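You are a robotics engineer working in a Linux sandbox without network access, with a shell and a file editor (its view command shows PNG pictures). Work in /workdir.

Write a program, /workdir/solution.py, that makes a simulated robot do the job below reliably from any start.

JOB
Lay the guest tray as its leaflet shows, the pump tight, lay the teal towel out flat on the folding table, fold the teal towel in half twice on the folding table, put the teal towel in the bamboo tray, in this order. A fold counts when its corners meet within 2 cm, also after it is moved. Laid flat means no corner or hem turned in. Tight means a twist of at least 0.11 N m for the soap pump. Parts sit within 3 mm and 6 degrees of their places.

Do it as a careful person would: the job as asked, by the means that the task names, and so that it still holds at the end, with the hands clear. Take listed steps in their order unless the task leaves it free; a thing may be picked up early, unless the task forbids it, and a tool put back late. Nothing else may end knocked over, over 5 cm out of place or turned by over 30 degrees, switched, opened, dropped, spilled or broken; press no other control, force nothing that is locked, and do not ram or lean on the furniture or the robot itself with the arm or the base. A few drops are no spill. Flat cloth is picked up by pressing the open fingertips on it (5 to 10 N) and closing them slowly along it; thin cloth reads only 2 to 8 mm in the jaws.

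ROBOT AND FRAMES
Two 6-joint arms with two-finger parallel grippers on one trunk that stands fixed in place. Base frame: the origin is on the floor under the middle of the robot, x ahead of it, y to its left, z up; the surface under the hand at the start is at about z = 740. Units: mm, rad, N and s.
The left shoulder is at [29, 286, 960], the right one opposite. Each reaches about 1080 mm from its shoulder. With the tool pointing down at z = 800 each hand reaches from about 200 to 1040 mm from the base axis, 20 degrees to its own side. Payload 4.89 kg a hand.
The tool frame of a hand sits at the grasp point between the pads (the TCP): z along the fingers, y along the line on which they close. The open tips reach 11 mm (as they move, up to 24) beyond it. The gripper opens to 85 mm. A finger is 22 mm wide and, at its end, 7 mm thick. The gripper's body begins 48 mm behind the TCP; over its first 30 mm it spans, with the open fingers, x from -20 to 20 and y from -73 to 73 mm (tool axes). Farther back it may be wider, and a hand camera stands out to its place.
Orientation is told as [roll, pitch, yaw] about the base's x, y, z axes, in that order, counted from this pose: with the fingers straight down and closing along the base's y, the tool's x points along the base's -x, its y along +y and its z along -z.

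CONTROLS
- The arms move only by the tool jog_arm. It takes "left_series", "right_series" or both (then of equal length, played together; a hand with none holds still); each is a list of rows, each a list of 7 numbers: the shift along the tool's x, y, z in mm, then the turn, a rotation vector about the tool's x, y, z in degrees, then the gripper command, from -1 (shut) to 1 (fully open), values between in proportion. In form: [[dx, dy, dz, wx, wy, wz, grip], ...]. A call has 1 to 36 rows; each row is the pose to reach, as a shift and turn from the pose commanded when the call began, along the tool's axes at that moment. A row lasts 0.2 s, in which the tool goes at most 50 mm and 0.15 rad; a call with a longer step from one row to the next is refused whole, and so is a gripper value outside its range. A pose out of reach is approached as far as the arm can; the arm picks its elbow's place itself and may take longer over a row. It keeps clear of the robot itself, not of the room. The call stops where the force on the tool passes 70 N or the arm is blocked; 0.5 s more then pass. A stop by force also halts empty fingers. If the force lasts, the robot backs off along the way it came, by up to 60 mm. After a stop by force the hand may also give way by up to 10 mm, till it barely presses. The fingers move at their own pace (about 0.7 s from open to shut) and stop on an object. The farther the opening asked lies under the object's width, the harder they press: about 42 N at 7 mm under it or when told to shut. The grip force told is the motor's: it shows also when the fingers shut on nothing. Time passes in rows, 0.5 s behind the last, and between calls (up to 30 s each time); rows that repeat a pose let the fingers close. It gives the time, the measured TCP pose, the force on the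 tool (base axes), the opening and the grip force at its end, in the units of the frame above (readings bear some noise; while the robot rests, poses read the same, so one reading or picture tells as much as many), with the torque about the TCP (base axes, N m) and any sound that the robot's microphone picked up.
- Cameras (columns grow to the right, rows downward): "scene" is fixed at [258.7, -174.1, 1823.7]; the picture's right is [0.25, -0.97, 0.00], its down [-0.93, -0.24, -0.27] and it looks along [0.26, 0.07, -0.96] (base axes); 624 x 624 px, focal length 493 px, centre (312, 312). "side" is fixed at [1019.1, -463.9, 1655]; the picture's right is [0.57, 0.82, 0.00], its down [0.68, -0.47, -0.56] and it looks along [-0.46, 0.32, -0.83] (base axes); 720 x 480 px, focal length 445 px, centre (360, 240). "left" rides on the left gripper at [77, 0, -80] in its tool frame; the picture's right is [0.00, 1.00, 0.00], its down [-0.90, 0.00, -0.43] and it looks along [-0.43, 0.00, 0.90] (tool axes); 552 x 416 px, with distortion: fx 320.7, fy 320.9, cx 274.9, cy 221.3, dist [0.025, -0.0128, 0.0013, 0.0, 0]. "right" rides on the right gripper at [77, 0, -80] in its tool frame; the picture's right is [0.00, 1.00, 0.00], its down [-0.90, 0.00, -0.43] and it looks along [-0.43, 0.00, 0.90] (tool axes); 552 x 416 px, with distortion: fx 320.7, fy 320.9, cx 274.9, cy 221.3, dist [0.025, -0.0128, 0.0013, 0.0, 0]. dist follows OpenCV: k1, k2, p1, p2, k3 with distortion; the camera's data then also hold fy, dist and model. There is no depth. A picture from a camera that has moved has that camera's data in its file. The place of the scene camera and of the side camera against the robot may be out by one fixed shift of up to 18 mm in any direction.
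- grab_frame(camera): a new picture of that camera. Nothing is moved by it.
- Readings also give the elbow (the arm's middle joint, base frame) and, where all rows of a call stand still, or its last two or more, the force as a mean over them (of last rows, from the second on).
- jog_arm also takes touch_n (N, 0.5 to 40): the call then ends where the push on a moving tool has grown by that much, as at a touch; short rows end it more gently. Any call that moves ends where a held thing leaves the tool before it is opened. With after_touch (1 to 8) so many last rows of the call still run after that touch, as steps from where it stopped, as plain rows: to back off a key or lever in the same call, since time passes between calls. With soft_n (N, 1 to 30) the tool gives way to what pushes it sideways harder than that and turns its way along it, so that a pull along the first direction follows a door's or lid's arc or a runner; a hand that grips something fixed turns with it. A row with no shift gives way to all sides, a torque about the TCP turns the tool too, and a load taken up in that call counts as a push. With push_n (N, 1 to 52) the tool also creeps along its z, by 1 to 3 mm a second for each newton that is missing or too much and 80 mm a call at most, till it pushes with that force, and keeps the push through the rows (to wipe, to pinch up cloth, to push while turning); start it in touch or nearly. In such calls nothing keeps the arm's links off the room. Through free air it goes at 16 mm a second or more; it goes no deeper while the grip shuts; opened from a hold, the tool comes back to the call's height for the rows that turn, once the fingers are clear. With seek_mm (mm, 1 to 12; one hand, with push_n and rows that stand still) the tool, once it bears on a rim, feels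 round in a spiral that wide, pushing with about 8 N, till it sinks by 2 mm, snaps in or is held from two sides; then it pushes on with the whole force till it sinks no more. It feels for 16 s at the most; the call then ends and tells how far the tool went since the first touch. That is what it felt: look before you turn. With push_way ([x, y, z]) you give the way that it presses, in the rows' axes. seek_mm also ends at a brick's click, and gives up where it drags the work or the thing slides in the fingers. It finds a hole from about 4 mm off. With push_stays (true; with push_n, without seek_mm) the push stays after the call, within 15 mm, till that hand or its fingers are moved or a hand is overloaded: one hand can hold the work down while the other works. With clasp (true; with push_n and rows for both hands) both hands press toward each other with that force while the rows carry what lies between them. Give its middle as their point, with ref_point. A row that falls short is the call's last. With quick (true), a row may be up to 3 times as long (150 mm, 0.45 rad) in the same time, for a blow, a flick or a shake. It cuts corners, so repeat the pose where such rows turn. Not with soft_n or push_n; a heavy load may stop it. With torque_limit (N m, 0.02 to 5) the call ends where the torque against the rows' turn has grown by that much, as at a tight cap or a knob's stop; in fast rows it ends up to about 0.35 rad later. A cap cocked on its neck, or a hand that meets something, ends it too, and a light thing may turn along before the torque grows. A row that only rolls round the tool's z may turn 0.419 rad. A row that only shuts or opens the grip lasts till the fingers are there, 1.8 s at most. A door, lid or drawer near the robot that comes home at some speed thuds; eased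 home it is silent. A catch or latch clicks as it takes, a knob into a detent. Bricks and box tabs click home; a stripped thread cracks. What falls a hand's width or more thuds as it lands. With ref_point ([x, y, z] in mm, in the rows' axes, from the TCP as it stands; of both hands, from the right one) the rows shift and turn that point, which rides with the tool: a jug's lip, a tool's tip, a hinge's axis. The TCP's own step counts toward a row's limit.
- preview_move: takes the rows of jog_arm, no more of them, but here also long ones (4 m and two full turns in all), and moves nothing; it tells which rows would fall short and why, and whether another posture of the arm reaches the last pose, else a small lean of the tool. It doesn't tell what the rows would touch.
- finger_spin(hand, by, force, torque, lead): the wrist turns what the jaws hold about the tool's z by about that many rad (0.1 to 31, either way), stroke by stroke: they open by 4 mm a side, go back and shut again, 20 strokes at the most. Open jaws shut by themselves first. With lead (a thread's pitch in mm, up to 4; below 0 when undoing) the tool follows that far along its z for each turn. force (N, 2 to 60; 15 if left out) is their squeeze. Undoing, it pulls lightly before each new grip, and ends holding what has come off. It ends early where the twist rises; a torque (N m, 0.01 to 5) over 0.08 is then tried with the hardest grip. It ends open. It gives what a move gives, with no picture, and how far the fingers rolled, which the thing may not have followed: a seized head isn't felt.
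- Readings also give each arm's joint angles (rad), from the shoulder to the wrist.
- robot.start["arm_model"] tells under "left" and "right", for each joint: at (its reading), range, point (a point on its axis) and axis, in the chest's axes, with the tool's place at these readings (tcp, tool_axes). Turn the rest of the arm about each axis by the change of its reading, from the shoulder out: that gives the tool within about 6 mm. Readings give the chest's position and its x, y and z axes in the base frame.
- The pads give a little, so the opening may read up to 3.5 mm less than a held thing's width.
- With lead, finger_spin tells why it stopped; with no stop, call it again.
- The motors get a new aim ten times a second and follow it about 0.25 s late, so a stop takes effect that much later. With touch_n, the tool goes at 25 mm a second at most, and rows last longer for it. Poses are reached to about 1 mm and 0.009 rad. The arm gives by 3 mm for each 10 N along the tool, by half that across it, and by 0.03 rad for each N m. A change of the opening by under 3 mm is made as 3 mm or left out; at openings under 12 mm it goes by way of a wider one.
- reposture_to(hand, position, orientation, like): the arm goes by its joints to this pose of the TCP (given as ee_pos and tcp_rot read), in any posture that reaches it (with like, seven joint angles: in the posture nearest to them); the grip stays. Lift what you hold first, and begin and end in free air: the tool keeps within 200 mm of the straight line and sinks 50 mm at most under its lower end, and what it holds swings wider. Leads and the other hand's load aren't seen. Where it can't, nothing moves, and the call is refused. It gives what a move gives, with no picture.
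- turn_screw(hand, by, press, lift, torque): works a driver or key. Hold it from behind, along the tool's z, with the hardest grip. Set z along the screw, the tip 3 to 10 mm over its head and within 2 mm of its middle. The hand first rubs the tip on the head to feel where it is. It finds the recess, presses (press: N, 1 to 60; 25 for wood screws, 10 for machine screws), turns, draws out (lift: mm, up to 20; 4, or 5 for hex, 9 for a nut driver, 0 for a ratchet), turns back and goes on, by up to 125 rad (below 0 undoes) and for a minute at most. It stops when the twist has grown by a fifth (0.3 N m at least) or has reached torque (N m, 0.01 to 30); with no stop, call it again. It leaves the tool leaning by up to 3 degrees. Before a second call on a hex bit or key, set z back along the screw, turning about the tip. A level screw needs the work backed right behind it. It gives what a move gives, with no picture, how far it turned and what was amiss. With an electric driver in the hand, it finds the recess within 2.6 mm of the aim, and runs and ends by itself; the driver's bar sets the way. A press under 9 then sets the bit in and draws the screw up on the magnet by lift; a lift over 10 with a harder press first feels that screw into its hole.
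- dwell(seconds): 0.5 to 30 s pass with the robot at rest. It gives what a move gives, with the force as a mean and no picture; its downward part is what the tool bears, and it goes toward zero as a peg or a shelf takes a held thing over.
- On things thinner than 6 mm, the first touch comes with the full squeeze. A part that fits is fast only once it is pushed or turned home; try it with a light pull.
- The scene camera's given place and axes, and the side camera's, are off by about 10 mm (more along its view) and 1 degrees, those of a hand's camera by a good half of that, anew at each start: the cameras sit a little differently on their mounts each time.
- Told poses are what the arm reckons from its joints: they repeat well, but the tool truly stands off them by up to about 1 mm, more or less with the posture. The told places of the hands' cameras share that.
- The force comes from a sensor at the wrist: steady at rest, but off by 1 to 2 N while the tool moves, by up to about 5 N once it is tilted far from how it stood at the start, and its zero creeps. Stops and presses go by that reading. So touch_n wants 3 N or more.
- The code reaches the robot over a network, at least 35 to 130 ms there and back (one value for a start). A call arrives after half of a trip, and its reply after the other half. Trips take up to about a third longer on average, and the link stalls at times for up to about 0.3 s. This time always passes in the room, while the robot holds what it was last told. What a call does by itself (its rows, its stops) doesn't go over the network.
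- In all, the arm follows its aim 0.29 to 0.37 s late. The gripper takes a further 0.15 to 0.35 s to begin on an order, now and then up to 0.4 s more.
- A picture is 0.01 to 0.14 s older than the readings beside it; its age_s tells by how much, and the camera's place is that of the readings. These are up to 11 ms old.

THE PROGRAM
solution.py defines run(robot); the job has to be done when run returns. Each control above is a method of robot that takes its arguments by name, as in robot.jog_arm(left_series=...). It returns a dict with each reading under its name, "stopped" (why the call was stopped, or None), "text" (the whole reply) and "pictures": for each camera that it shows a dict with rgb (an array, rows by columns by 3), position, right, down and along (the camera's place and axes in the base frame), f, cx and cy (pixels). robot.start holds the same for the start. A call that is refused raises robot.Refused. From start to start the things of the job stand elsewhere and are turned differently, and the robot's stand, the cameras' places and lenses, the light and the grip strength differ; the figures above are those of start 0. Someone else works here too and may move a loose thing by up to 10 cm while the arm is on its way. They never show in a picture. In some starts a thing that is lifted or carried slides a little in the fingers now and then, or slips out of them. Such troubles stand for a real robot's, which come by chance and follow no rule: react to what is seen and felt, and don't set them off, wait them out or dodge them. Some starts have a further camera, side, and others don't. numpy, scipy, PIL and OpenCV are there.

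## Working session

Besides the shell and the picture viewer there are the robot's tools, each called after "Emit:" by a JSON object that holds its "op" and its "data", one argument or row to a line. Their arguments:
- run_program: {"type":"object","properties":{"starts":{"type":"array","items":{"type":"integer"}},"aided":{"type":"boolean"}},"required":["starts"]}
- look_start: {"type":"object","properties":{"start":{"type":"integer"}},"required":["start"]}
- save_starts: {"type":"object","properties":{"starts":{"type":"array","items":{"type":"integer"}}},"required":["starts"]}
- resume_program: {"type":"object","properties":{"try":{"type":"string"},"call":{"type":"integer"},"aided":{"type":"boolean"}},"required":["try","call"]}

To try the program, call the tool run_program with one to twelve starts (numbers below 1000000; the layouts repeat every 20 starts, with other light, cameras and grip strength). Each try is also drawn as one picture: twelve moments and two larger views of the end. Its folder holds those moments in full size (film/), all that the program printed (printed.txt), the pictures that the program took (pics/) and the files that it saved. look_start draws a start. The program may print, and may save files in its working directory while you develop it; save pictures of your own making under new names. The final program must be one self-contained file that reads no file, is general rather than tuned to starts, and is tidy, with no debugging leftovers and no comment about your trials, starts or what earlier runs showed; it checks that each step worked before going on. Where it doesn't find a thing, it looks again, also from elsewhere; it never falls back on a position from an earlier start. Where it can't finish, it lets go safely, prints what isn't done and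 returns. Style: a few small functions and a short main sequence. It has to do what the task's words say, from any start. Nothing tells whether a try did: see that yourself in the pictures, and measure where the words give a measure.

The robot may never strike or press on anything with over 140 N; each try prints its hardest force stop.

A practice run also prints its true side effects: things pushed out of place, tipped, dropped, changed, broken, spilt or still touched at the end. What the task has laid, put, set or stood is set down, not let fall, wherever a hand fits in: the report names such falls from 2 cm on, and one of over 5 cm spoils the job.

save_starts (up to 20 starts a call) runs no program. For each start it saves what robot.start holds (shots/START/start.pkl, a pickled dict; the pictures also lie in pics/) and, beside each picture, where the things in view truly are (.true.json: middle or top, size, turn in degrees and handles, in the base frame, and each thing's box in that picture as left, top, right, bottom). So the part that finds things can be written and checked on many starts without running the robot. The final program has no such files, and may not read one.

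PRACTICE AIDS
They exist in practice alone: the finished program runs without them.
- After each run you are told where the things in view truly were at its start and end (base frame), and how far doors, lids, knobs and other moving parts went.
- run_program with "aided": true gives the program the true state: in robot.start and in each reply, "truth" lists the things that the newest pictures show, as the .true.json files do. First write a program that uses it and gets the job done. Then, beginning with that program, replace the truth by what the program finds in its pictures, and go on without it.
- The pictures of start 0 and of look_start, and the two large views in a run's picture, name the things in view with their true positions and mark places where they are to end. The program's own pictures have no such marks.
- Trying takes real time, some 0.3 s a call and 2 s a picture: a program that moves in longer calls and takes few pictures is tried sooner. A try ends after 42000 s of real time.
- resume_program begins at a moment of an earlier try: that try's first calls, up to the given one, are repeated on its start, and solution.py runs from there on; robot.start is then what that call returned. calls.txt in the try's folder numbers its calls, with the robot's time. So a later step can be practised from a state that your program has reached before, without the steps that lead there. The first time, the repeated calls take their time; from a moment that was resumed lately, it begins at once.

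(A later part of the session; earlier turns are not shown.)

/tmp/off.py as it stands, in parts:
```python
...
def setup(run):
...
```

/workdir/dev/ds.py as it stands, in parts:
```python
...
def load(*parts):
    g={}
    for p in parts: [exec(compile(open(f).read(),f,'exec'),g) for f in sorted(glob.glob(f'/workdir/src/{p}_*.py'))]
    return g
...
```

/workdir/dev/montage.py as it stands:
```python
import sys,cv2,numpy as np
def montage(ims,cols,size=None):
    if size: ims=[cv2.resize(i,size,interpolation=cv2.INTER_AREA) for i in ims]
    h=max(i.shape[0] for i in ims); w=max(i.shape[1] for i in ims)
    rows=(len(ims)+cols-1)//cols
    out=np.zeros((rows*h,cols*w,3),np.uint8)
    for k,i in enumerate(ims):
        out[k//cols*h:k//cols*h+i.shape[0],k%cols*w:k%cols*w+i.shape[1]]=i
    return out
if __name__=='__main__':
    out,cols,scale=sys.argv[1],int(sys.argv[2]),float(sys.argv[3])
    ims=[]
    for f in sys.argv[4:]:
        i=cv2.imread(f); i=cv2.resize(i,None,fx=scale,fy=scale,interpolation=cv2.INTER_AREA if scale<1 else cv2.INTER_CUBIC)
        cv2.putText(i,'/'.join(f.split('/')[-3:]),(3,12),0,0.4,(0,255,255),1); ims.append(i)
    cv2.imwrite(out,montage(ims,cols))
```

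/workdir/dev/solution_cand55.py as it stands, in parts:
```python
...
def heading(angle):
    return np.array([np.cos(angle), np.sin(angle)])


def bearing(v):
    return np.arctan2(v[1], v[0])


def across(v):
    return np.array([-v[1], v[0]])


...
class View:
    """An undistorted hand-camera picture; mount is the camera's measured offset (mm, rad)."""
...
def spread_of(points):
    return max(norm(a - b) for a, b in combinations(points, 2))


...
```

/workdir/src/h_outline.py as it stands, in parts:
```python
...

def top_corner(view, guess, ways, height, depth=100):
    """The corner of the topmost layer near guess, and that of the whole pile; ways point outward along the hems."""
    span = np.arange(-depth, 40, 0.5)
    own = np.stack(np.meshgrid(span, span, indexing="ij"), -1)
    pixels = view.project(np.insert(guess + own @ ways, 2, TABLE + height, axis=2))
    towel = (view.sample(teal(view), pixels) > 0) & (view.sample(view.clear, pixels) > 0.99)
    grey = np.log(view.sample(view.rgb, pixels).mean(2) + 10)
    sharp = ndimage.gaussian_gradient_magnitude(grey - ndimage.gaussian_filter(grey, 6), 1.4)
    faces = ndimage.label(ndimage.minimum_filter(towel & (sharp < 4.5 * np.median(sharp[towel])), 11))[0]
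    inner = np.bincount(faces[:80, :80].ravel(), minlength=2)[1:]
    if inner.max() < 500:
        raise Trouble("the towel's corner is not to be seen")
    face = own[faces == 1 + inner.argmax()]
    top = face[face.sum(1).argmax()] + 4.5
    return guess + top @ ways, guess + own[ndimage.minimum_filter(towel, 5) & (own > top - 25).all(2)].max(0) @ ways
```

Emit:
{"op": "run_program", "data": {
  "starts": [252,253,254,255,256,257,258,259,260,261,263,269]
}}

```text
start 252: the program ran to its end; ended at 761 s after 351 calls; force stops 0; side effects: none; picture: runs/055_start252/film.png
truly, at the start (base frame, mm): bamboo tray middle [610.0, -301.0, 750.0], turned -66.0 degrees; square soap bottle middle [617.0, 405.0, 788.0], turned -87.0 degrees; soap dish middle [534.0, 365.0, 757.0], turned -87.0 degrees; guest soap middle [457.0, 361.0, 755.0], turned -87.0 degrees; soap pump middle [612.0, 335.0, 801.0], turned -87.0 degrees; teal towel middle [653.0, 56.0, 761.0], its own corners [[669.0, 63.0, 743.0], [767.0, 71.0, 753.0], [628.0, 90.0, 776.0], [525.0, 145.0, 743.0]], 25% lying open; folding table top [790.0, -230.0, 740.0], turned -90.0 degrees; bamboo tray top [568.0, -320.0, 745.0], turned -66.0 degrees; soap things tray middle [539.0, 366.0, 773.0], turned -87.0 degrees
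truly, at the end (base frame, mm): bamboo tray middle [608.0, -299.0, 750.0], turned -67.0 degrees; square soap bottle middle [687.0, -201.0, 789.0], turned -69.0 degrees; soap dish middle [726.0, -294.0, 758.0], turned -68.0 degrees; guest soap middle [726.0, -295.0, 778.0], turned -68.0 degrees; soap pump middle [679.0, -204.0, 818.0], turned -67.0 degrees; teal towel middle [568.0, -324.0, 758.0], its own corners [[477.0, -280.0, 763.0], [473.0, -280.0, 758.0], [473.0, -289.0, 748.0], [485.0, -284.0, 776.0]], 26% lying open; folding table top [790.0, -230.0, 740.0], turned -90.0 degrees; bamboo tray top [566.0, -317.0, 745.0], turned -67.0 degrees
The job is done.

start 253: the program ran to its end; ended at 868 s after 393 calls; force stops 0; side effects: none; picture: runs/055_start253/film.png
truly, at the start (base frame, mm): bamboo tray middle [632.0, -351.0, 750.0], turned -93.0 degrees; square soap bottle middle [685.0, 298.0, 788.0], turned -89.0 degrees; soap dish middle [601.0, 261.0, 757.0], turned -89.0 degrees; guest soap middle [524.0, 260.0, 755.0], turned -89.0 degrees; soap pump middle [448.0, 303.0, 751.0], turned 173.0 degrees; teal towel middle [662.0, -31.0, 762.0], its own corners [[682.0, -26.0, 743.0], [782.0, -23.0, 752.0], [614.0, 7.0, 788.0], [544.0, 60.0, 743.0]], 24% lying open; folding table top [840.0, -330.0, 740.0], turned -90.0 degrees; bamboo tray top [586.0, -349.0, 745.0], turned -93.0 degrees; soap things tray middle [606.0, 262.0, 773.0], turned -89.0 degrees
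truly, at the end (base frame, mm): bamboo tray middle [632.0, -351.0, 750.0], turned -93.0 degrees; square soap bottle middle [747.0, -298.0, 789.0], turned -96.0 degrees; soap dish middle [740.0, -399.0, 758.0], turned -93.0 degrees; guest soap middle [741.0, -400.0, 778.0], turned -93.0 degrees; soap pump middle [738.0, -298.0, 818.0], turned -91.0 degrees; teal towel middle [585.0, -357.0, 758.0], its own corners [[514.0, -280.0, 759.0], [518.0, -281.0, 748.0], [515.0, -288.0, 771.0], [522.0, -276.0, 767.0]], 25% lying open; folding table top [840.0, -330.0, 740.0], turned -90.0 degrees; bamboo tray top [586.0, -349.0, 745.0], turned -93.0 degrees
The job is done.

start 254: the program ran to its end; ended at 1543 s after 708 calls; force stops 0; side effects: none; picture: runs/055_start254/film.png
truly, at the start (base frame, mm): bamboo tray middle [565.0, -374.0, 750.0], turned -109.0 degrees; square soap bottle middle [586.0, 375.0, 788.0], turned -89.0 degrees; soap dish middle [501.0, 339.0, 757.0], turned -89.0 degrees; guest soap middle [424.0, 338.0, 755.0], turned -89.0 degrees; soap pump middle [524.0, 271.0, 764.0], turned 84.0 degrees; teal towel middle [568.0, -29.0, 761.0], its own corners [[586.0, -24.0, 743.0], [686.0, -4.0, 754.0], [533.0, 1.0, 778.0], [428.0, 43.0, 743.0]], 24% lying open; folding table top [740.0, -280.0, 740.0], turned -90.0 degrees; bamboo tray top [522.0, -359.0, 745.0], turned -109.0 degrees; soap things tray middle [506.0, 339.0, 773.0], turned -89.0 degrees
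truly, at the end (base frame, mm): bamboo tray middle [566.0, -374.0, 750.0], turned -110.0 degrees; square soap bottle middle [690.0, -354.0, 789.0], turned -112.0 degrees; soap dish middle [656.0, -450.0, 758.0], turned -108.0 degrees; guest soap middle [656.0, -450.0, 778.0], turned -110.0 degrees; soap pump middle [682.0, -351.0, 818.0], turned -111.0 degrees; teal towel middle [519.0, -364.0, 758.0], its own corners [[473.0, -276.0, 765.0], [470.0, -276.0, 755.0], [472.0, -268.0, 748.0], [471.0, -279.0, 770.0]], 25% lying open; folding table top [740.0, -280.0, 740.0], turned -90.0 degrees; bamboo tray top [522.0, -358.0, 745.0], turned -110.0 degrees
The job is done.

start 255: the program ran to its end; ended at 2122 s after 1011 calls; force stops 0; side effects: none; picture: runs/055_start255/film.png
truly, at the start (base frame, mm): bamboo tray middle [566.0, -337.0, 750.0], turned -76.0 degrees; square soap bottle middle [570.0, 450.0, 788.0], turned -90.0 degrees; soap dish middle [484.0, 416.0, 757.0], turned -90.0 degrees; guest soap middle [407.0, 416.0, 755.0], turned -90.0 degrees; soap pump middle [561.0, 380.0, 801.0], turned -90.0 degrees; teal towel middle [579.0, 85.0, 761.0], its own corners [[599.0, 90.0, 742.0], [697.0, 114.0, 755.0], [534.0, 109.0, 779.0], [437.0, 151.0, 743.0]], 24% lying open; folding table top [740.0, -180.0, 740.0], turned -90.0 degrees; bamboo tray top [521.0, -348.0, 745.0], turned -76.0 degrees; soap things tray middle [489.0, 416.0, 773.0], turned -90.0 degrees; guest tray leaflet middle [905.0, 4.0, 873.0], turned -82.0 degrees
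truly, at the end (base frame, mm): bamboo tray middle [566.0, -336.0, 750.0], turned -76.0 degrees; square soap bottle middle [658.0, -250.0, 789.0], turned -78.0 degrees; soap dish middle [683.0, -349.0, 758.0], turned -76.0 degrees; guest soap middle [682.0, -349.0, 778.0], turned -76.0 degrees; soap pump middle [650.0, -252.0, 818.0], turned -77.0 degrees; teal towel middle [525.0, -355.0, 758.0], its own corners [[437.0, -304.0, 748.0], [439.0, -298.0, 756.0], [440.0, -298.0, 762.0], [439.0, -310.0, 772.0]], 26% lying open; folding table top [740.0, -180.0, 740.0], turned -90.0 degrees; bamboo tray top [521.0, -347.0, 745.0], turned -76.0 degrees
Trouble: the right hand met something at the pump
Trouble: the fingers met something on their way down
Trouble: stopped in row 4 (right hand): the held thing left the tool; the commanded pose is now the measured one
Trouble: the towel's corners do not meet
Trouble: the towel's corners do not meet
The job is done.

start 256: the program ran to its end; ended at 799 s after 369 calls; force stops 0; side effects: none; picture: runs/055_start256/film.png
truly, at the start (base frame, mm): bamboo tray middle [517.0, -446.0, 750.0], turned -74.0 degrees; square soap bottle middle [520.0, 291.0, 788.0], turned -93.0 degrees; soap dish middle [434.0, 260.0, 757.0], turned -93.0 degrees; guest soap middle [357.0, 263.0, 755.0], turned -93.0 degrees; soap pump middle [367.0, 316.0, 770.0], turned -70.0 degrees; teal towel middle [491.0, 14.0, 761.0], its own corners [[510.0, 18.0, 742.0], [611.0, 30.0, 755.0], [455.0, 44.0, 780.0], [359.0, 92.0, 743.0]], 24% lying open; folding table top [690.0, -280.0, 740.0], turned -90.0 degrees; bamboo tray top [473.0, -459.0, 745.0], turned -74.0 degrees; guest tray leaflet middle [871.0,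 -71.0, 873.0], turned -89.0 degrees; soap things tray middle [439.0, 260.0, 773.0], turned -93.0 degrees
truly, at the end (base frame, mm): bamboo tray middle [518.0, -446.0, 750.0], turned -74.0 degrees; square soap bottle middle [608.0, -357.0, 789.0], turned -76.0 degrees; soap dish middle [637.0, -455.0, 758.0], turned -74.0 degrees; guest soap middle [637.0, -456.0, 778.0], turned -74.0 degrees; soap pump middle [600.0, -360.0, 818.0], turned -73.0 degrees; teal towel middle [479.0, -469.0, 758.0], its own corners [[390.0, -415.0, 761.0], [390.0, -418.0, 754.0], [391.0, -419.0, 749.0], [390.0, -422.0, 768.0]], 26% lying open; folding table top [690.0, -280.0, 740.0], turned -90.0 degrees; bamboo tray top [474.0, -459.0, 745.0], turned -74.0 degrees
The job is done.

start 257: the program ran to its end; ended at 797 s after 355 calls; force stops 0; side effects: none; picture: runs/055_start257/film.png
truly, at the start (base frame, mm): bamboo tray middle [515.0, -355.0, 750.0], turned -99.0 degrees; square soap bottle middle [528.0, 334.0, 788.0], turned -100.0 degrees; soap dish middle [438.0, 313.0, 757.0], turned -100.0 degrees; guest soap middle [362.0, 326.0, 755.0], turned -100.0 degrees; soap pump middle [381.0, 243.0, 768.0], turned 128.0 degrees; teal towel middle [506.0, -14.0, 765.0], its own corners [[528.0, -1.0, 743.0], [625.0, 20.0, 755.0], [526.0, -94.0, 785.0], [372.0, 50.0, 743.0]], 23% lying open; folding table top [690.0, -280.0, 740.0], turned -90.0 degrees; bamboo tray top [470.0, -348.0, 745.0], turned -99.0 degrees; soap things tray middle [443.0, 312.0, 773.0], turned -100.0 degrees; guest tray leaflet middle [876.0, -79.0, 873.0], turned -97.0 degrees
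truly, at the end (base frame, mm): bamboo tray middle [515.0, -355.0, 750.0], turned -99.0 degrees; square soap bottle middle [634.0, -312.0, 789.0], turned 79.0 degrees; soap dish middle [619.0, -413.0, 758.0], turned -99.0 degrees; guest soap middle [618.0, -413.0, 778.0], turned -99.0 degrees; soap pump middle [626.0, -311.0, 818.0], turned -97.0 degrees; teal towel middle [467.0, -352.0, 757.0], its own corners [[402.0, -271.0, 756.0], [409.0, -270.0, 763.0], [399.0, -284.0, 769.0], [400.0, -268.0, 748.0]], 25% lying open; folding table top [690.0, -280.0, 740.0], turned -90.0 degrees; bamboo tray top [470.0, -348.0, 745.0], turned -99.0 degrees
Trouble: stopped in row 3 (right hand): the held thing left the tool; the commanded pose is now the measured one
Trouble: stopped in row 3 (right hand): the held thing left the tool; the commanded pose is now the measured one
The job is done.

start 258: the program ran to its end; ended at 1025 s after 439 calls; force stops 0; side effects: none; picture: runs/055_start258/film.png
truly, at the start (base frame, mm): bamboo tray middle [583.0, -227.0, 750.0], turned -83.0 degrees; square soap bottle middle [628.0, 398.0, 788.0], turned -88.0 degrees; soap dish middle [545.0, 360.0, 757.0], turned -88.0 degrees; guest soap middle [468.0, 356.0, 755.0], turned -88.0 degrees; soap pump middle [623.0, 328.0, 801.0], turned -88.0 degrees; teal towel middle [650.0, 4.0, 763.0], its own corners [[670.0, 19.0, 743.0], [761.0, 49.0, 753.0], [674.0, -70.0, 784.0], [513.0, 77.0, 743.0]], 23% lying open; folding table top [790.0, -230.0, 740.0], turned -90.0 degrees; bamboo tray top [537.0, -233.0, 745.0], turned -83.0 degrees; soap things tray middle [550.0, 360.0, 773.0], turned -88.0 degrees
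truly, at the end (base frame, mm): bamboo tray middle [583.0, -226.0, 750.0], turned -83.0 degrees; square soap bottle middle [686.0, -152.0, 789.0], turned -84.0 degrees; soap dish middle [698.0, -254.0, 758.0], turned -82.0 degrees; guest soap middle [698.0, -253.0, 778.0], turned -83.0 degrees; soap pump middle [677.0, -153.0, 818.0], turned -86.0 degrees; teal towel middle [537.0, -239.0, 758.0], its own corners [[457.0, -180.0, 757.0], [451.0, -179.0, 748.0], [450.0, -186.0, 767.0], [464.0, -170.0, 763.0]], 26% lying open; folding table top [790.0, -230.0, 740.0], turned -90.0 degrees; bamboo tray top [537.0, -231.0, 745.0], turned -83.0 degrees
Trouble: stopped in row 4 (right hand): the held thing left the tool; the commanded pose is now the measured one
The job is done.

start 259: the program ran to its end; ended at 1172 s after 501 calls; force stops 0; side effects: none; picture: runs/055_start259/film.png
truly, at the start (base frame, mm): bamboo tray middle [551.0, -213.0, 750.0], turned -85.0 degrees; square soap bottle middle [567.0, 448.0, 788.0], turned -88.0 degrees; soap dish middle [483.0, 410.0, 757.0], turned -88.0 degrees; guest soap middle [406.0, 407.0, 755.0], turned -88.0 degrees; soap pump middle [542.0, 305.0, 751.0], turned -101.0 degrees; teal towel middle [599.0, 98.0, 764.0], its own corners [[618.0, 108.0, 743.0], [713.0, 125.0, 752.0], [582.0, 29.0, 769.0], [469.0, 178.0, 743.0]], 24% lying open; folding table top [740.0, -180.0, 740.0], turned -90.0 degrees; bamboo tray top [505.0, -217.0, 745.0], turned -85.0 degrees; soap things tray middle [488.0, 410.0, 773.0], turned -88.0 degrees
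truly, at the end (base frame, mm): bamboo tray middle [551.0, -213.0, 750.0], turned -85.0 degrees; square soap bottle middle [657.0, -144.0, 789.0], turned 93.0 degrees; soap dish middle [665.0, -246.0, 758.0], turned -85.0 degrees; guest soap middle [665.0, -246.0, 778.0], turned -85.0 degrees; soap pump middle [648.0, -145.0, 818.0], turned -84.0 degrees; teal towel middle [506.0, -224.0, 758.0], its own corners [[427.0, -157.0, 755.0], [428.0, -160.0, 748.0], [427.0, -164.0, 767.0], [431.0, -154.0, 761.0]], 25% lying open; folding table top [740.0, -180.0, 740.0], turned -90.0 degrees; bamboo tray top [505.0, -217.0, 745.0], turned -85.0 degrees
Trouble: stopped in row 3 (left hand): the held thing left the tool; the commanded pose is now the measured one
The job is done.

start 260: the program ran to its end; ended at 648 s after 288 calls; force stops 0; side effects: none; picture: runs/055_start260/film.png
truly, at the start (base frame, mm): bamboo tray middle [556.0, -456.0, 750.0], turned -100.0 degrees; square soap bottle middle [571.0, 256.0, 788.0], turned -95.0 degrees; soap dish middle [483.0, 228.0, 757.0], turned -95.0 degrees; guest soap middle [406.0, 235.0, 755.0], turned -95.0 degrees; soap pump middle [556.0, 187.0, 801.0], turned -95.0 degrees; teal towel middle [594.0, -110.0, 764.0], its own corners [[611.0, -95.0, 743.0], [705.0, -64.0, 754.0], [593.0, -188.0, 782.0], [456.0, -43.0, 743.0]], 24% lying open; folding table top [740.0, -330.0, 740.0], turned -90.0 degrees; bamboo tray top [511.0, -448.0, 745.0], turned -100.0 degrees; soap things tray middle [488.0, 228.0, 773.0], turned -95.0 degrees; guest tray leaflet middle [886.0, -125.0, 873.0], turned -100.0 degrees
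truly, at the end (base frame, mm): bamboo tray middle [556.0, -456.0, 750.0], turned -100.0 degrees; square soap bottle middle [676.0, -416.0, 789.0], turned -102.0 degrees; soap dish middle [658.0, -516.0, 758.0], turned -99.0 degrees; guest soap middle [657.0, -516.0, 778.0], turned -100.0 degrees; soap pump middle [667.0, -414.0, 818.0], turned -101.0 degrees; teal towel middle [514.0, -463.0, 759.0], its own corners [[462.0, -377.0, 763.0], [459.0, -379.0, 756.0], [458.0, -377.0, 751.0], [456.0, -381.0, 776.0]], 25% lying open; folding table top [740.0, -330.0, 740.0], turned -90.0 degrees; bamboo tray top [511.0, -448.0, 745.0], turned -100.0 degrees
The job is done.

start 261: the program ran to its end; ended at 1307 s after 569 calls; force stops 0; side effects: none; picture: runs/055_start261/film.png
truly, at the start (base frame, mm): bamboo tray middle [641.0, -248.0, 750.0], turned -90.0 degrees; square soap bottle middle [674.0, 443.0, 788.0], turned -90.0 degrees; soap dish middle [589.0, 408.0, 757.0], turned -90.0 degrees; guest soap middle [512.0, 407.0, 755.0], turned -90.0 degrees; soap pump middle [465.0, 342.0, 769.0], turned 43.0 degrees; teal towel middle [681.0, 30.0, 764.0], its own corners [[700.0, 43.0, 743.0], [793.0, 69.0, 751.0], [671.0, -39.0, 763.0], [541.0, 83.0, 743.0]], 23% lying open; folding table top [840.0, -180.0, 740.0], turned -90.0 degrees; bamboo tray top [595.0, -248.0, 745.0], turned -90.0 degrees; soap things tray middle [594.0, 408.0, 773.0], turned -90.0 degrees
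truly, at the end (base frame, mm): bamboo tray middle [641.0, -248.0, 750.0], turned -90.0 degrees; square soap bottle middle [752.0, -189.0, 789.0], turned -93.0 degrees; soap dish middle [751.0, -291.0, 758.0], turned -90.0 degrees; guest soap middle [750.0, -291.0, 778.0], turned -90.0 degrees; soap pump middle [743.0, -188.0, 818.0], turned -94.0 degrees; teal towel middle [599.0, -257.0, 758.0], its own corners [[536.0, -177.0, 762.0], [532.0, -177.0, 757.0], [531.0, -180.0, 748.0], [537.0, -186.0, 767.0]], 26% lying open; folding table top [840.0, -180.0, 740.0], turned -90.0 degrees; bamboo tray top [595.0, -248.0, 745.0], turned -90.0 degrees
Trouble: the towel's corners do not meet
Trouble: the towel's corners do not meet
The job is done.

start 263: the program ran to its end; ended at 1496 s after 590 calls; force stops 0; side effects: none; picture: runs/055_start263/film.png
truly, at the start (base frame, mm): bamboo tray middle [552.0, -538.0, 750.0], turned -103.0 degrees; square soap bottle middle [579.0, 249.0, 788.0], turned -88.0 degrees; soap dish middle [495.0, 212.0, 757.0], turned -88.0 degrees; guest soap middle [418.0, 209.0, 755.0], turned -88.0 degrees; soap pump middle [561.0, 100.0, 751.0], turned -106.0 degrees; teal towel middle [532.0, -57.0, 761.0], its own corners [[549.0, -54.0, 743.0], [646.0, -55.0, 751.0], [513.0, -11.0, 774.0], [406.0, 32.0, 743.0]], 25% lying open; folding table top [740.0, -380.0, 740.0], turned -90.0 degrees; bamboo tray top [507.0, -527.0, 745.0], turned -103.0 degrees; soap things tray middle [500.0, 212.0, 773.0], turned -88.0 degrees
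truly, at the end (base frame, mm): bamboo tray middle [554.0, -538.0, 750.0], turned -103.0 degrees; square soap bottle middle [675.0, -505.0, 789.0], turned -105.0 degrees; soap dish middle [652.0, -604.0, 758.0], turned -104.0 degrees; guest soap middle [652.0, -604.0, 778.0], turned -103.0 degrees; soap pump middle [667.0, -503.0, 818.0], turned -103.0 degrees; teal towel middle [510.0, -547.0, 758.0], its own corners [[460.0, -456.0, 760.0], [458.0, -456.0, 754.0], [454.0, -464.0, 748.0], [460.0, -464.0, 774.0]], 26% lying open; folding table top [740.0, -380.0, 740.0], turned -90.0 degrees; bamboo tray top [509.0, -528.0, 745.0], turned -103.0 degrees
Trouble: the towel's corners do not meet
Trouble: the fingers did not get the cloth
Trouble: the towel's corners do not meet
The job is done.

start 269: the program ran to its end; ended at 1391 s after 555 calls; force stops 0; side effects: none; picture: runs/055_start269/film.png
truly, at the start (base frame, mm): bamboo tray middle [488.0, -331.0, 750.0], turned -79.0 degrees; square soap bottle middle [525.0, 402.0, 788.0], turned -93.0 degrees; soap dish middle [439.0, 372.0, 757.0], turned -93.0 degrees; guest soap middle [362.0, 375.0, 755.0], turned -93.0 degrees; soap pump middle [496.0, 294.0, 771.0], turned -126.0 degrees; teal towel middle [495.0, 67.0, 762.0], its own corners [[514.0, 72.0, 743.0], [614.0, 75.0, 754.0], [448.0, 101.0, 784.0], [375.0, 160.0, 743.0]], 23% lying open; folding table top [690.0, -230.0, 740.0], turned -90.0 degrees; bamboo tray top [443.0, -339.0, 745.0], turned -79.0 degrees; soap things tray middle [444.0, 371.0, 773.0], turned -93.0 degrees; guest tray leaflet middle [846.0, -35.0, 873.0], turned -86.0 degrees
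truly, at the end (base frame, mm): bamboo tray middle [486.0, -328.0, 750.0], turned -80.0 degrees; square soap bottle middle [585.0, -250.0, 789.0], turned -83.0 degrees; soap dish middle [602.0, -350.0, 758.0], turned -80.0 degrees; guest soap middle [602.0, -352.0, 778.0], turned -81.0 degrees; soap pump middle [577.0, -251.0, 818.0], turned -80.0 degrees; teal towel middle [445.0, -348.0, 758.0], its own corners [[366.0, -284.0, 748.0], [372.0, -277.0, 753.0], [370.0, -277.0, 760.0], [371.0, -287.0, 766.0]], 25% lying open; folding table top [690.0, -230.0, 740.0], turned -90.0 degrees; bamboo tray top [440.0, -335.0, 745.0], turned -80.0 degrees
Trouble: the towel's corners do not meet
Trouble: the towel's corners do not meet
Trouble: the fingers did not get the cloth
The job is done.
```

```bash
cd /workdir; cmp solution.py runs/055_start252/solution.py && cmp solution.py dev/solution_cand55.py && echo "solution.py is the tested file"; cp solution.py dev/solution_055.py; python3 - <<'E'
import numpy as np, itertools
D={252:((608,-299,-67),(687,-201,-69),(726,-294,-68),(726,-295,-68),-67,[[477,-280,763],[473,-280,758],[473,-289,748],[485,-284,776]]),
253:((632,-351,-93),(747,-298,-96),(740,-399,-93),(741,-400,-93),-91,[[514,-280,759],[518,-281,748],[515,-288,771],[522,-276,767]]),
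254:((566,-374,-110),(690,-354,-112),(656,-450,-108),(656,-450,-110),-111,[[473,-276,765],[470,-276,755],[472,-268,748],[471,-279,770]]),
255:((566,-336,-76),(658,-250,-78),(683,-349,-76),(682,-349,-76),-77,[[437,-304,748],[439,-298,756],[440,-298,762],[439,-310,772]]),
256:((518,-446,-74),(608,-357,-76),(637,-455,-74),(637,-456,-74),-73,[[390,-415,761],[390,-418,754],[391,-419,749],[390,-422,768]]),
257:((515,-355,-99),(634,-312,79),(619,-413,-99),(618,-413,-99),-97,[[402,-271,756],[409,-270,763],[399,-284,769],[400,-268,748]]),
258:((583,-226,-83),(686,-152,-84),(698,-254,-82),(698,-253,-83),-86,[[457,-180,757],[451,-179,748],[450,-186,767],[464,-170,763]]),
259:((551,-213,-85),(657,-144,93),(665,-246,-85),(665,-246,-85),-84,[[427,-157,755],[428,-160,748],[427,-164,767],[431,-154,761]]),
260:((556,-456,-100),(676,-416,-102),(658,-516,-99),(657,-516,-100),-101,[[462,-377,763],[459,-379,756],[458,-377,751],[456,-381,776]]),
261:((641,-248,-90),(752,-189,-93),(751,-291,-90),(750,-291,-90),-94,[[536,-177,762],[532,-177,757],[531,-180,748],[537,-186,767]]),
263:((554,-538,-103),(675,-505,-105),(652,-604,-104),(652,-604,-103),-103,[[460,-456,760],[458,-456,754],[454,-464,748],[460,-464,774]]),
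269:((486,-328,-80),(585,-250,-83),(602,-350,-80),(602,-352,-81),-80,[[366,-284,748],[372,-277,753],[370,-277,760],[371,-287,766]])}
w=lambda a,p:(a+p/2)%p-p/2
for s,(t,b,d,so,p,c) in D.items():
    a=np.radians(t[2]+90); R=np.array([[np.cos(a),-np.sin(a)],[np.sin(a),np.cos(a)]])
    off=[np.linalg.norm((np.array(x[:2])-t[:2])@R-g) for x,g in ((b,(110.9,60)),(d,(110.9,-42)),(so,(110.9,-42)))]
    c=np.array(c); sp=lambda q:max(np.linalg.norm(x-y) for x,y in itertools.combinations(q,2))
    print(s,'mm',np.round(off,1),'deg',w(b[2]-t[2],90),w(d[2]-t[2],180),w(so[2]-t[2],180),'pump',w(p-t[2],360),'corners xy %.1f xyz %.1f'%(sp(c[:,:2]),sp(c)))
E
grep -h -v "^Trouble\|The job is done" runs/055_start*/printed.txt | head
```

```text
solution.py is the tested file
252 mm [0.7 0.6 0.8] deg -2.0 -1.0 -1.0 pump 0.0 corners xy 13.0 xyz 30.9
253 mm [1.6 0.6 1.3] deg -3.0 0.0 0.0 pump 2.0 corners xy 13.9 xyz 24.2
254 mm [1.7 1.4 1.4] deg -2.0 2.0 0.0 pump -1.0 corners xy 11.0 xyz 24.6
255 mm [1.4 1.2 2. ] deg -2.0 0.0 0.0 pump -1.0 corners xy 12.0 xyz 24.8
256 mm [0.8 1.1 0.8] deg -2.0 0.0 0.0 pump 1.0 corners xy 7.0 xyz 19.3
257 mm [1.1 1.3 0.8] deg -2.0 0.0 0.0 pump 2.0 corners xy 17.2 xyz 26.4
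258 mm [1.  0.3 1.2] deg -1.0 1.0 0.0 pump -3.0 corners xy 21.3 xyz 21.8
259 mm [0.9 0.8 0.8] deg -2.0 0.0 0.0 pump 1.0 corners xy 10.8 xyz 19.4
260 mm [0.4 0.6 1.1] deg -2.0 1.0 0.0 pump -1.0 corners xy 7.2 xyz 25.4
261 mm [1.  1.3 2.1] deg -3.0 0.0 0.0 pump -4.0 corners xy 10.3 xyz 20.8
263 mm [0.8 0.6 0.6] deg -2.0 -1.0 0.0 pump 0.0 corners xy 10.0 xyz 26.7
269 mm [0.4 0.5 2. ] deg -3.0 0.0 -1.0 pump 0.0 corners xy 10.0 xyz 18.9
```

View /workdir/runs/055_start258/film.png

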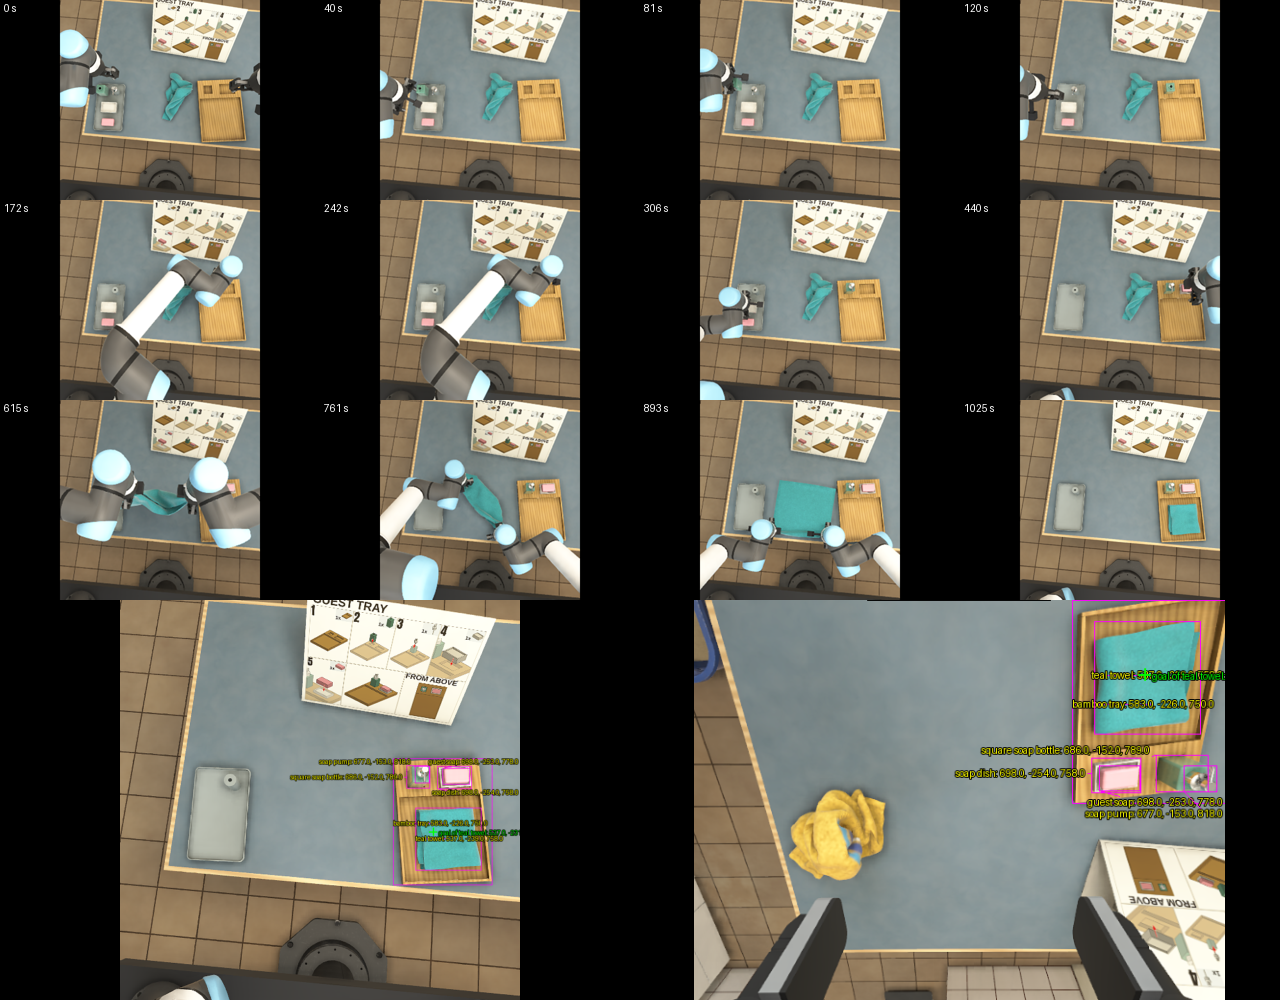

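```bash
cd /workdir; ls runs/04[3-7]_start*/data.pkl 2>/dev/null | wc -l; ls runs/055_start258/pics | grep png | sort -n | tail -14 | tr '\n' ' '; sed -n '/^def fold_across/,$p' src/j_towel.py | grep -n "note\|record"; grep -h -B1 -A3 "TRUE fold2" runs/047_start1101/log.txt | cut -c1-330 | tail -8
```

```text
16
450_left.png 451_right.png 457_left.png 458_right.png 464_right.png 469_right.png 471_left.png 472_right.png 475_right.png 477_right.png 487_right.png 489_right.png 491_right.png 493_right.png 47:    record(rig, border(patch, cells), act="tray", gap=(pile - top) @ ways.T)
53:    note("fold", miss, limit)
64:    record(rig, outline, act="flat")
66:    record(rig, outline, act="fold1", lower=lower, upper=upper)
69:    record(rig, outline, act="fold2", pile=pile)
1045.8 pinched [(np.float64(779.0), 13.6)]
1063.6 trouble fold_and_stow Trouble("the towel's corners do not meet") 
--
1862.9 seen fold2 open 0.26 top 776.0 sides [286.0, 303.0, 288.0, 293.0] [[484, 197, 743], [487, 207, 754], [492, 209, 761], [492, 198, 771]]
1862.9 TRUE fold2 14.42
1862.9 fold 15.28 17.98
1879.8 tray [638.75, -247.71, 740.0, -0.0] 0.93
1890.9 pinched [(np.float64(771.5), 16.0)]
```

```bash
cd /workdir; cat > /tmp/q4.py <<'E'
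import pickle,glob,numpy as np
from itertools import combinations
from numpy.linalg import norm
np.set_printoptions(precision=0,suppress=True,linewidth=220)
sp=lambda q:max(norm(x-y) for x,y in combinations(q,2))
rows=[]
for f in sorted(glob.glob('/workdir/runs/0[34]*_start*/data.pkl')):
    try: D=pickle.load(open(f,'rb'))
    except Exception as e: continue
    if not isinstance(D,list): continue
    for i,d in enumerate(D):
        if isinstance(d,dict) and d.get('act')=='fold2' and 'pile' in d and d.get('tw'):
            c=np.array(d['tw']['own_corners']); c=c[np.argsort(c[:,2])][:,:2]
            p=np.array(d['pile'])
            t=D[i+1] if i+1<len(D) and D[i+1].get('act')=='tray' else None
            s=f"{f.split('/')[3]:14s} est {sp(p):4.1f} true {sp(c):4.1f} est-top {(p[:3]-p[3]).ravel()} true-top {(c[:3]-c[3]).ravel()}"
            if t and t.get('tw'):
                e=np.array(t['tw']['own_corners']); e=e[np.argsort(e[:,2])][:,:2]
                s+=f" | tray true {sp(e):4.1f} {(e[:3]-e[3]).ravel()} gap {t.get('gap')}"
            print(s)
E
python3 /tmp/q4.py; cd dev; P=../runs/055_start258/pics; python3 montage.py ../view/b.png 4 0.68 $P/457_left.png $P/458_right.png $P/469_right.png $P/493_right.png
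```

```text
035_start60    est 13.3 true 14.3 est-top [ -6.  -2.  -8.   6. -10.   9.] true-top [-3.  2. -5. 10. -6. 13.] | tray true 14.0 [ 0. 10. -1. 11. -1. 14.] gap [ 3. 10.]
035_start61    est 11.1 true  8.2 est-top [-1.  3. -2.  6. -2. 11.] true-top [ 0.  5. -2.  8. -1.  7.] | tray true  7.0 [-1.  6. -1.  6.  0.  7.] gap [3. 3.]
035_start67    est 11.8 true  9.2 est-top [-4.  2. -4.  7. -9.  7.] true-top [-6.  0. -7.  6. -7.  4.] | tray true  9.5 [-9. -2. -9.  3. -9.  3.] gap [6. 3.]
035_start68    est 17.7 true 16.2 est-top [-6.  5. -4. 17. -7. 15.] true-top [-6.  5. -6. 15. -6. 12.] | tray true 13.4 [-8.  3. -7. 10. -6. 12.] gap [4. 9.]
035_start73    est 13.8 true 17.0 est-top [-11.  -8.  -6.   3.  -7.   5.] true-top [-13. -11. -12.  -1. -10.  -3.] | tray true 14.1 [-14.   2. -10.   7.  -9.   4.] gap [11.  3.]
043_start186   est 11.5 true 16.3 est-top [ 3.  5. -6.  5.  2. 11.] true-top [ 7.  9. -7. 11. -3. 16.] | tray true 15.0 [10. 10. -2.  5. -5. 11.] gap [-1. -2.]
043_start191   est 14.4 true 15.7 est-top [ 1.  6. -9.  7. -8. 12.] true-top [ -5.   3. -15.   3.  -7.  14.] | tray true 12.0 [ -5.   4. -11.   2.  -8.   9.] gap [9. 8.]
043_start195   est 13.4 true 17.1 est-top [ 2.  4.  2. 13.  5. 12.] true-top [ 2.  9. -2. 15.  2. 17.] | tray true 16.3 [ 4. 10.  0. 12.  3. 16.] gap [-1. 11.]
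044_start1001  est 13.5 true 12.0 est-top [-8. -4.  1.  5. -5.  9.] true-top [-7. -1.  2.  7. -2.  8.] | tray true  7.6 [-5.  2.  2.  5. -2.  6.] gap [4. 4.]
044_start1002  est 13.9 true 11.4 est-top [-2.  0. -2.  7. -3. 14.] true-top [-5.  2. -3.  8. -3. 11.] | tray true 11.2 [-5. 10. -2. 10.  0. 11.] gap [2. 7.]
044_start1003  est 15.9 true 12.2 est-top [-1.  8.  0. 12. -7. 14.] true-top [-4.  6. -7. 10. -5. 10.] | tray true 12.0 [-1.  6. -1. 10.  0. 12.] gap [2. 8.]
044_start1005  est 14.1 true 11.3 est-top [-2. -2. -2.  6.  1. 11.] true-top [-9.  0. -8.  8. -1.  5.] | tray true 14.3 [-13.   2. -13.   6.  -4.   8.] gap [9. 6.]
044_start1011  est 10.1 true  9.9 est-top [ 1.  3. -2.  3.  1. 10.] true-top [-2.  0. -8.  2. -1.  9.] | tray true 14.4 [-8. 12. -8.  3. -1. 10.] gap [3. 8.]
044_start1013  est 16.4 true 18.4 est-top [-3. -5.  0.  8.  3. 10.] true-top [-3. -4. -3. 10.  1. 14.] | tray true 15.8 [ 1.  6.  0.  9.  5. 15.] gap [-3. 12.]
044_start1015  est 16.6 true 15.0 est-top [-1.  4.  2. 17. -3. 11.] true-top [ 0.  4.  0. 15.  1. 13.] | tray true 17.1 [ 2. 12.  2. 17.  2. 16.] gap [ 1. 11.]
044_start6     est 10.1 true  8.9 est-top [-2.  2.  3.  5.  5.  9.] true-top [1. 2. 4. 8. 3. 8.] | tray true 12.4 [ 2.  9.  3. 10.  3. 12.] gap [-1.  6.]
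044_start9     est 11.7 true  9.5 est-top [-6. -6. -4.  5. -4.  5.] true-top [-5. -2. -2.  7. -3.  3.] | tray true 12.0 [-8.  9. -4.  7. -5.  1.] gap [1. 6.]
047_start1100  est 16.9 true 12.8 est-top [-5. -6. -2.  5. -4. 10.] true-top [-11.  -3. -10.   5.  -3.   7.] | tray true 14.2 [-10.   9.  -9.  11.   1.  11.] gap [8. 7.]
047_start1103  est 14.1 true 12.6 est-top [ 2.  9.  6. 12.  8. 12.] true-top [ 0.  8. -3. 11.  4. 12.] | tray true 13.5 [ 5.  7.  3.  8. 10.  9.] gap [-1.  8.]
047_start1104  est 16.5 true 18.4 est-top [-6. -9. -3.  0. -7.  8.] true-top [-14. -12. -12.  -3.  -8.  -1.] | tray true 12.2 [-10.   7.  -4.   3.  -5.  -3.] gap [7. 1.]
047_start1105  est 10.2 true  9.2 est-top [-0.  0.  4. 10. -0.  9.] true-top [-1.  5.  2.  9.  2.  4.] | tray true  9.8 [-4.  6. -4.  9.  0.  7.] gap [0. 5.]
```

View /workdir/view/b.png

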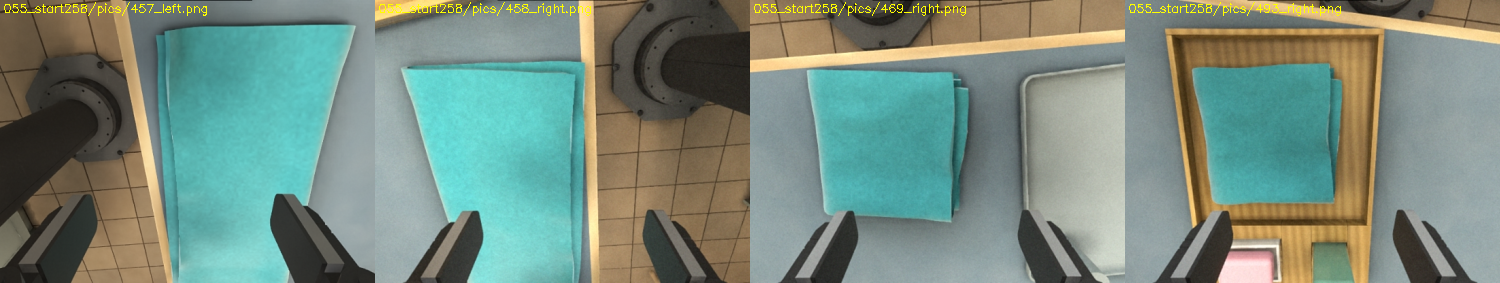

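```bash
cd /workdir; cat > /tmp/q5.py <<'E'
exec(open('/tmp/off.py').read())
import pickle
T={252:[[477,-280,763],[473,-280,758],[473,-289,748],[485,-284,776]],253:[[514,-280,759],[518,-281,748],[515,-288,771],[522,-276,767]],254:[[473,-276,765],[470,-276,755],[472,-268,748],[471,-279,770]],255:[[437,-304,748],[439,-298,756],[440,-298,762],[439,-310,772]],256:[[390,-415,761],[390,-418,754],[391,-419,749],[390,-422,768]],257:[[402,-271,756],[409,-270,763],[399,-284,769],[400,-268,748]],258:[[457,-180,757],[451,-179,748],[450,-186,767],[464,-170,763]],259:[[427,-157,755],[428,-160,748],[427,-164,767],[431,-154,761]],260:[[462,-377,763],[459,-379,756],[458,-377,751],[456,-381,776]],261:[[536,-177,762],[532,-177,757],[531,-180,748],[537,-186,767]],263:[[460,-456,760],[458,-456,754],[454,-464,748],[460,-464,774]],269:[[366,-284,748],[372,-277,753],[370,-277,760],[371,-287,766]]}
cases=[]
for s,c in T.items():
    rig,P,keys=setup(f'055_start{s}'); v=load(P[keys[-1]],rig.mount)
    cases.append((f'055_{s}',v.__dict__,np.array(c))); clear=v.clear
for f in sorted(glob.glob('/workdir/runs/0[34]*_start*/data.pkl')):
    D=pickle.load(open(f,'rb'))
    for d in D if isinstance(D,list) else []:
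        if isinstance(d,dict) and d.get('act')=='tray' and 'gap' in d and d.get('tw'):
            told,mount,focal,centre,rgb=d['views'][-1]
            cases.append((f.split('/')[3],dict(told=told,mount=mount,focal=focal,centre=centre,rgb=np.float32(rgb),clear=clear),np.array(d['tw']['own_corners'])))
for _,v,_ in cases: v['rgb']=np.uint8(v['rgb'])
pickle.dump(cases,open('/workdir/dev/traycases.pkl','wb')); print(len(cases))
E
python3 /tmp/q5.py; cat > /tmp/q6.py <<'E'
exec(open('/tmp/off.py').read())
import pickle
np.set_printoptions(precision=0,suppress=True,linewidth=220)
s=open('/workdir/src/h_outline.py').read(); s=s[s.index('def top_corner'):]
s=s[:s.rindex('    return guess')]+'    return top, own[ndimage.minimum_filter(towel, 5)]\n'
exec(s.replace('def top_corner','def raw'))
R_=[]
for name,d,c in pickle.load(open('/workdir/dev/traycases.pkl','rb')):
    v=View.__new__(View); v.__dict__=d; v.rgb=np.float32(v.rgb)
    yaw=bearing(v.told[1][:,0])-np.pi/2; ways=np.array([-heading(yaw),across(heading(yaw))])
    c=c[np.argsort(c[:,2])][:,:2]; guess=c[np.argmax(c@ways.sum(0))]
    top,pile=raw(v,guess,ways,28); pile=pile-top
    old=norm(pile[(pile>-25).all(1)].max(0)+3); res=[]
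    for win,k in ((25,0.3),(30,0.3),(30,0.4),(30,0.2)):
        p=pile[(pile>-win).all(1)]; o=np.array([p[(p@w).argmax()] for w in ((1,k),(k,1))])+3
        res.append(spread_of([np.zeros(2),*o]))
        if (win,k)==(30,0.3): oo=o
    R_.append([spread_of(c),old,*res])
    print(f'{name:14s} true {spread_of(c):4.1f} old {old:4.1f} new',np.round(res,1).tolist(),oo.ravel(),'true',((c[:3]-c[3])@ways.T).ravel())
R_=np.array(R_); e=R_[:,1:]-R_[:,:1]; np.set_printoptions(precision=2); print(e.mean(0),e.std(0),e.min(0),e.max(0))
E
python3 /tmp/q6.py
```

```text
33
055_252        true 13.0 old 16.1 new [11.9, 11.9, 11.9, 12.7] [10.  6.  8.  8.] true [13. -0. 10.  8.  6.  7.]
055_253        true 13.9 old 12.0 new [14.2, 14.2, 14.2, 14.2] [ 0.  6. -8. 12.] true [-3.  7.  2.  8. -6. 12.]
055_254        true 11.0 old 10.7 new [10.0, 10.0, 10.0, 10.0] [ 1.  9.  0. 10.] true [ 3. 11.  2.  2. -1.  3.]
055_255        true 12.0 old 12.2 new [12.3, 12.3, 12.0, 12.3] [ 2.  0. -4. 12.] true [ 0.  6. -3. 12. -4. 11.]
055_256        true  7.0 old  7.6 new [8.9, 8.9, 8.9, 8.9] [ 1. -0. -3.  8.] true [-2.  3. -1.  4. -2.  7.]
055_257        true 17.2 old 16.5 new [15.1, 15.1, 15.1, 15.1] [-1. 14. -2. 15.] true [ 1. 16. -1. 13. -8. 15.]
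055_258        true 21.3 old 14.0 new [23.1, 23.1, 23.1, 23.1] [  0.  -0. -18.  14.] true [ -2.   7.  -8.   5. -16.  14.]
055_259        true 10.8 old 10.1 new [11.4, 11.4, 11.4, 11.4] [ 0. -0. -5. 10.] true [-1.  4. -1.  7. -5. 10.]
055_260        true  7.2 old  7.5 new [9.0, 9.0, 9.0, 9.0] [ 2.  0. -6.  6.] true [-1.  4. -3.  2. -5.  5.]
055_261        true 10.3 old  9.7 new [8.1, 8.1, 8.1, 8.1] [4. 6. 3. 8.] true [6. 6. 5. 9. 1. 9.]
055_263        true 10.0 old  7.4 new [6.1, 6.1, 6.1, 6.1] [5. 4. 3. 5.] true [ 6. -1.  4.  7.  2.  8.]
055_269        true 10.0 old 11.2 new [9.6, 9.6, 9.5, 9.6] [ 4.  1.  0. 10.] true [ 4.  4. -3. 10. -1. 10.]
035_start60    true 14.0 old 13.6 new [12.8, 12.8, 12.8, 12.8] [ 5. 11.  4. 12.] true [ 2. 10.  3. 11.  4. 14.]
035_start61    true  7.0 old  8.8 new [6.5, 6.5, 6.5, 6.5] [2. 6. 0. 6.] true [1. 6. 1. 6. 0. 7.]
035_start67    true  9.5 old 10.5 new [7.8, 7.8, 7.8, 7.8] [6. 5. 6. 6.] true [9. 1. 7. 6. 7. 6.]
035_start68    true 13.4 old 14.2 new [13.2, 13.2, 13.2, 13.2] [ 6. 10.  6. 12.] true [ 8.  4.  6. 10.  5. 12.]
035_start73    true 14.1 old 14.6 new [12.0, 12.0, 12.0, 12.0] [12. -1.  8.  6.] true [14.  1. 11.  6.  9.  3.]
043_start186   true 15.0 old  2.1 new [1.1, 1.1, 1.1, 2.9] [ 0.  0. -1.  0.] true [-13.   5.  -0.   5.   0.  12.]
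043_start191   true 12.0 old 16.3 new [11.7, 11.7, 11.7, 11.7] [10.  4.  4. 11.] true [ 3.  5. 10.  5.  5. 11.]
043_start195   true 16.3 old 14.0 new [16.3, 16.3, 16.3, 16.3] [ 0. -0. -7. 14.] true [-6.  9. -3. 12. -7. 15.]
044_start1001  true  7.6 old  9.2 new [6.3, 6.3, 6.3, 6.3] [4. 4. 2. 6.] true [ 5.  2. -2.  5.  2.  6.]
044_start1002  true 11.2 old 11.2 new [10.0, 10.0, 10.0, 10.0] [ 2.  6. -0. 10.] true [ 6.  9.  3. 10.  1. 11.]
044_start1003  true 12.0 old 12.5 new [11.5, 11.5, 11.5, 11.5] [ 2. 11.  1. 12.] true [ 2.  6.  3. 10.  3. 12.]
044_start1005  true 14.3 old 15.1 new [12.0, 12.0, 12.0, 12.0] [10.  7.  8.  8.] true [12.  6. 11. 10.  1.  9.]
044_start1011  true 14.4 old 12.5 new [11.6, 11.6, 11.6, 11.6] [ 5.  4.  2. 12.] true [ 4. 14.  7.  5. -2. 10.]
044_start1013  true 15.8 old 14.0 new [15.0, 15.0, 15.0, 15.7] [-2.  7. -6. 14.] true [-1.  6.  1.  9. -4. 15.]
044_start1015  true 17.1 old 15.2 new [17.4, 17.4, 17.4, 17.4] [ 3. -1. -5. 14.] true [-5. 11. -6. 16. -6. 15.]
044_start6     true 12.4 old  9.1 new [12.7, 12.7, 12.7, 12.7] [ 0.  0. -8.  9.] true [-5.  8. -7.  8. -7. 10.]
044_start9     true 12.0 old  9.7 new [9.1, 9.1, 9.1, 9.1] [3. 6. 1. 9.] true [ 6. 10.  3.  8.  5.  2.]
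047_start1100  true 14.2 old 14.9 new [10.8, 10.8, 10.8, 11.0] [ 9.  6.  0. 10.] true [12.  7. 11.  9.  1. 11.]
047_start1103  true 13.5 old 11.5 new [14.2, 14.2, 14.2, 14.2] [ 0.  0. -9. 11.] true [-3.  8. -1.  8. -8. 11.]
047_start1104  true 12.2 old 11.9 new [9.6, 9.6, 9.6, 9.6] [9. 3. 8. 4.] true [11.  6.  4.  3.  5. -3.]
047_start1105  true  9.8 old  8.7 new [8.0, 8.0, 8.0, 8.0] [0. 8. 0. 8.] true [ 2.  7.  1. 10. -2.  7.]
[-0.81 -1.27 -1.27 -1.29 -1.17] [2.94 2.67 2.67 2.67 2.43] [-12.91 -13.92 -13.92 -13.92 -12.12] [4.24 1.94 1.94 1.94 1.94]
```

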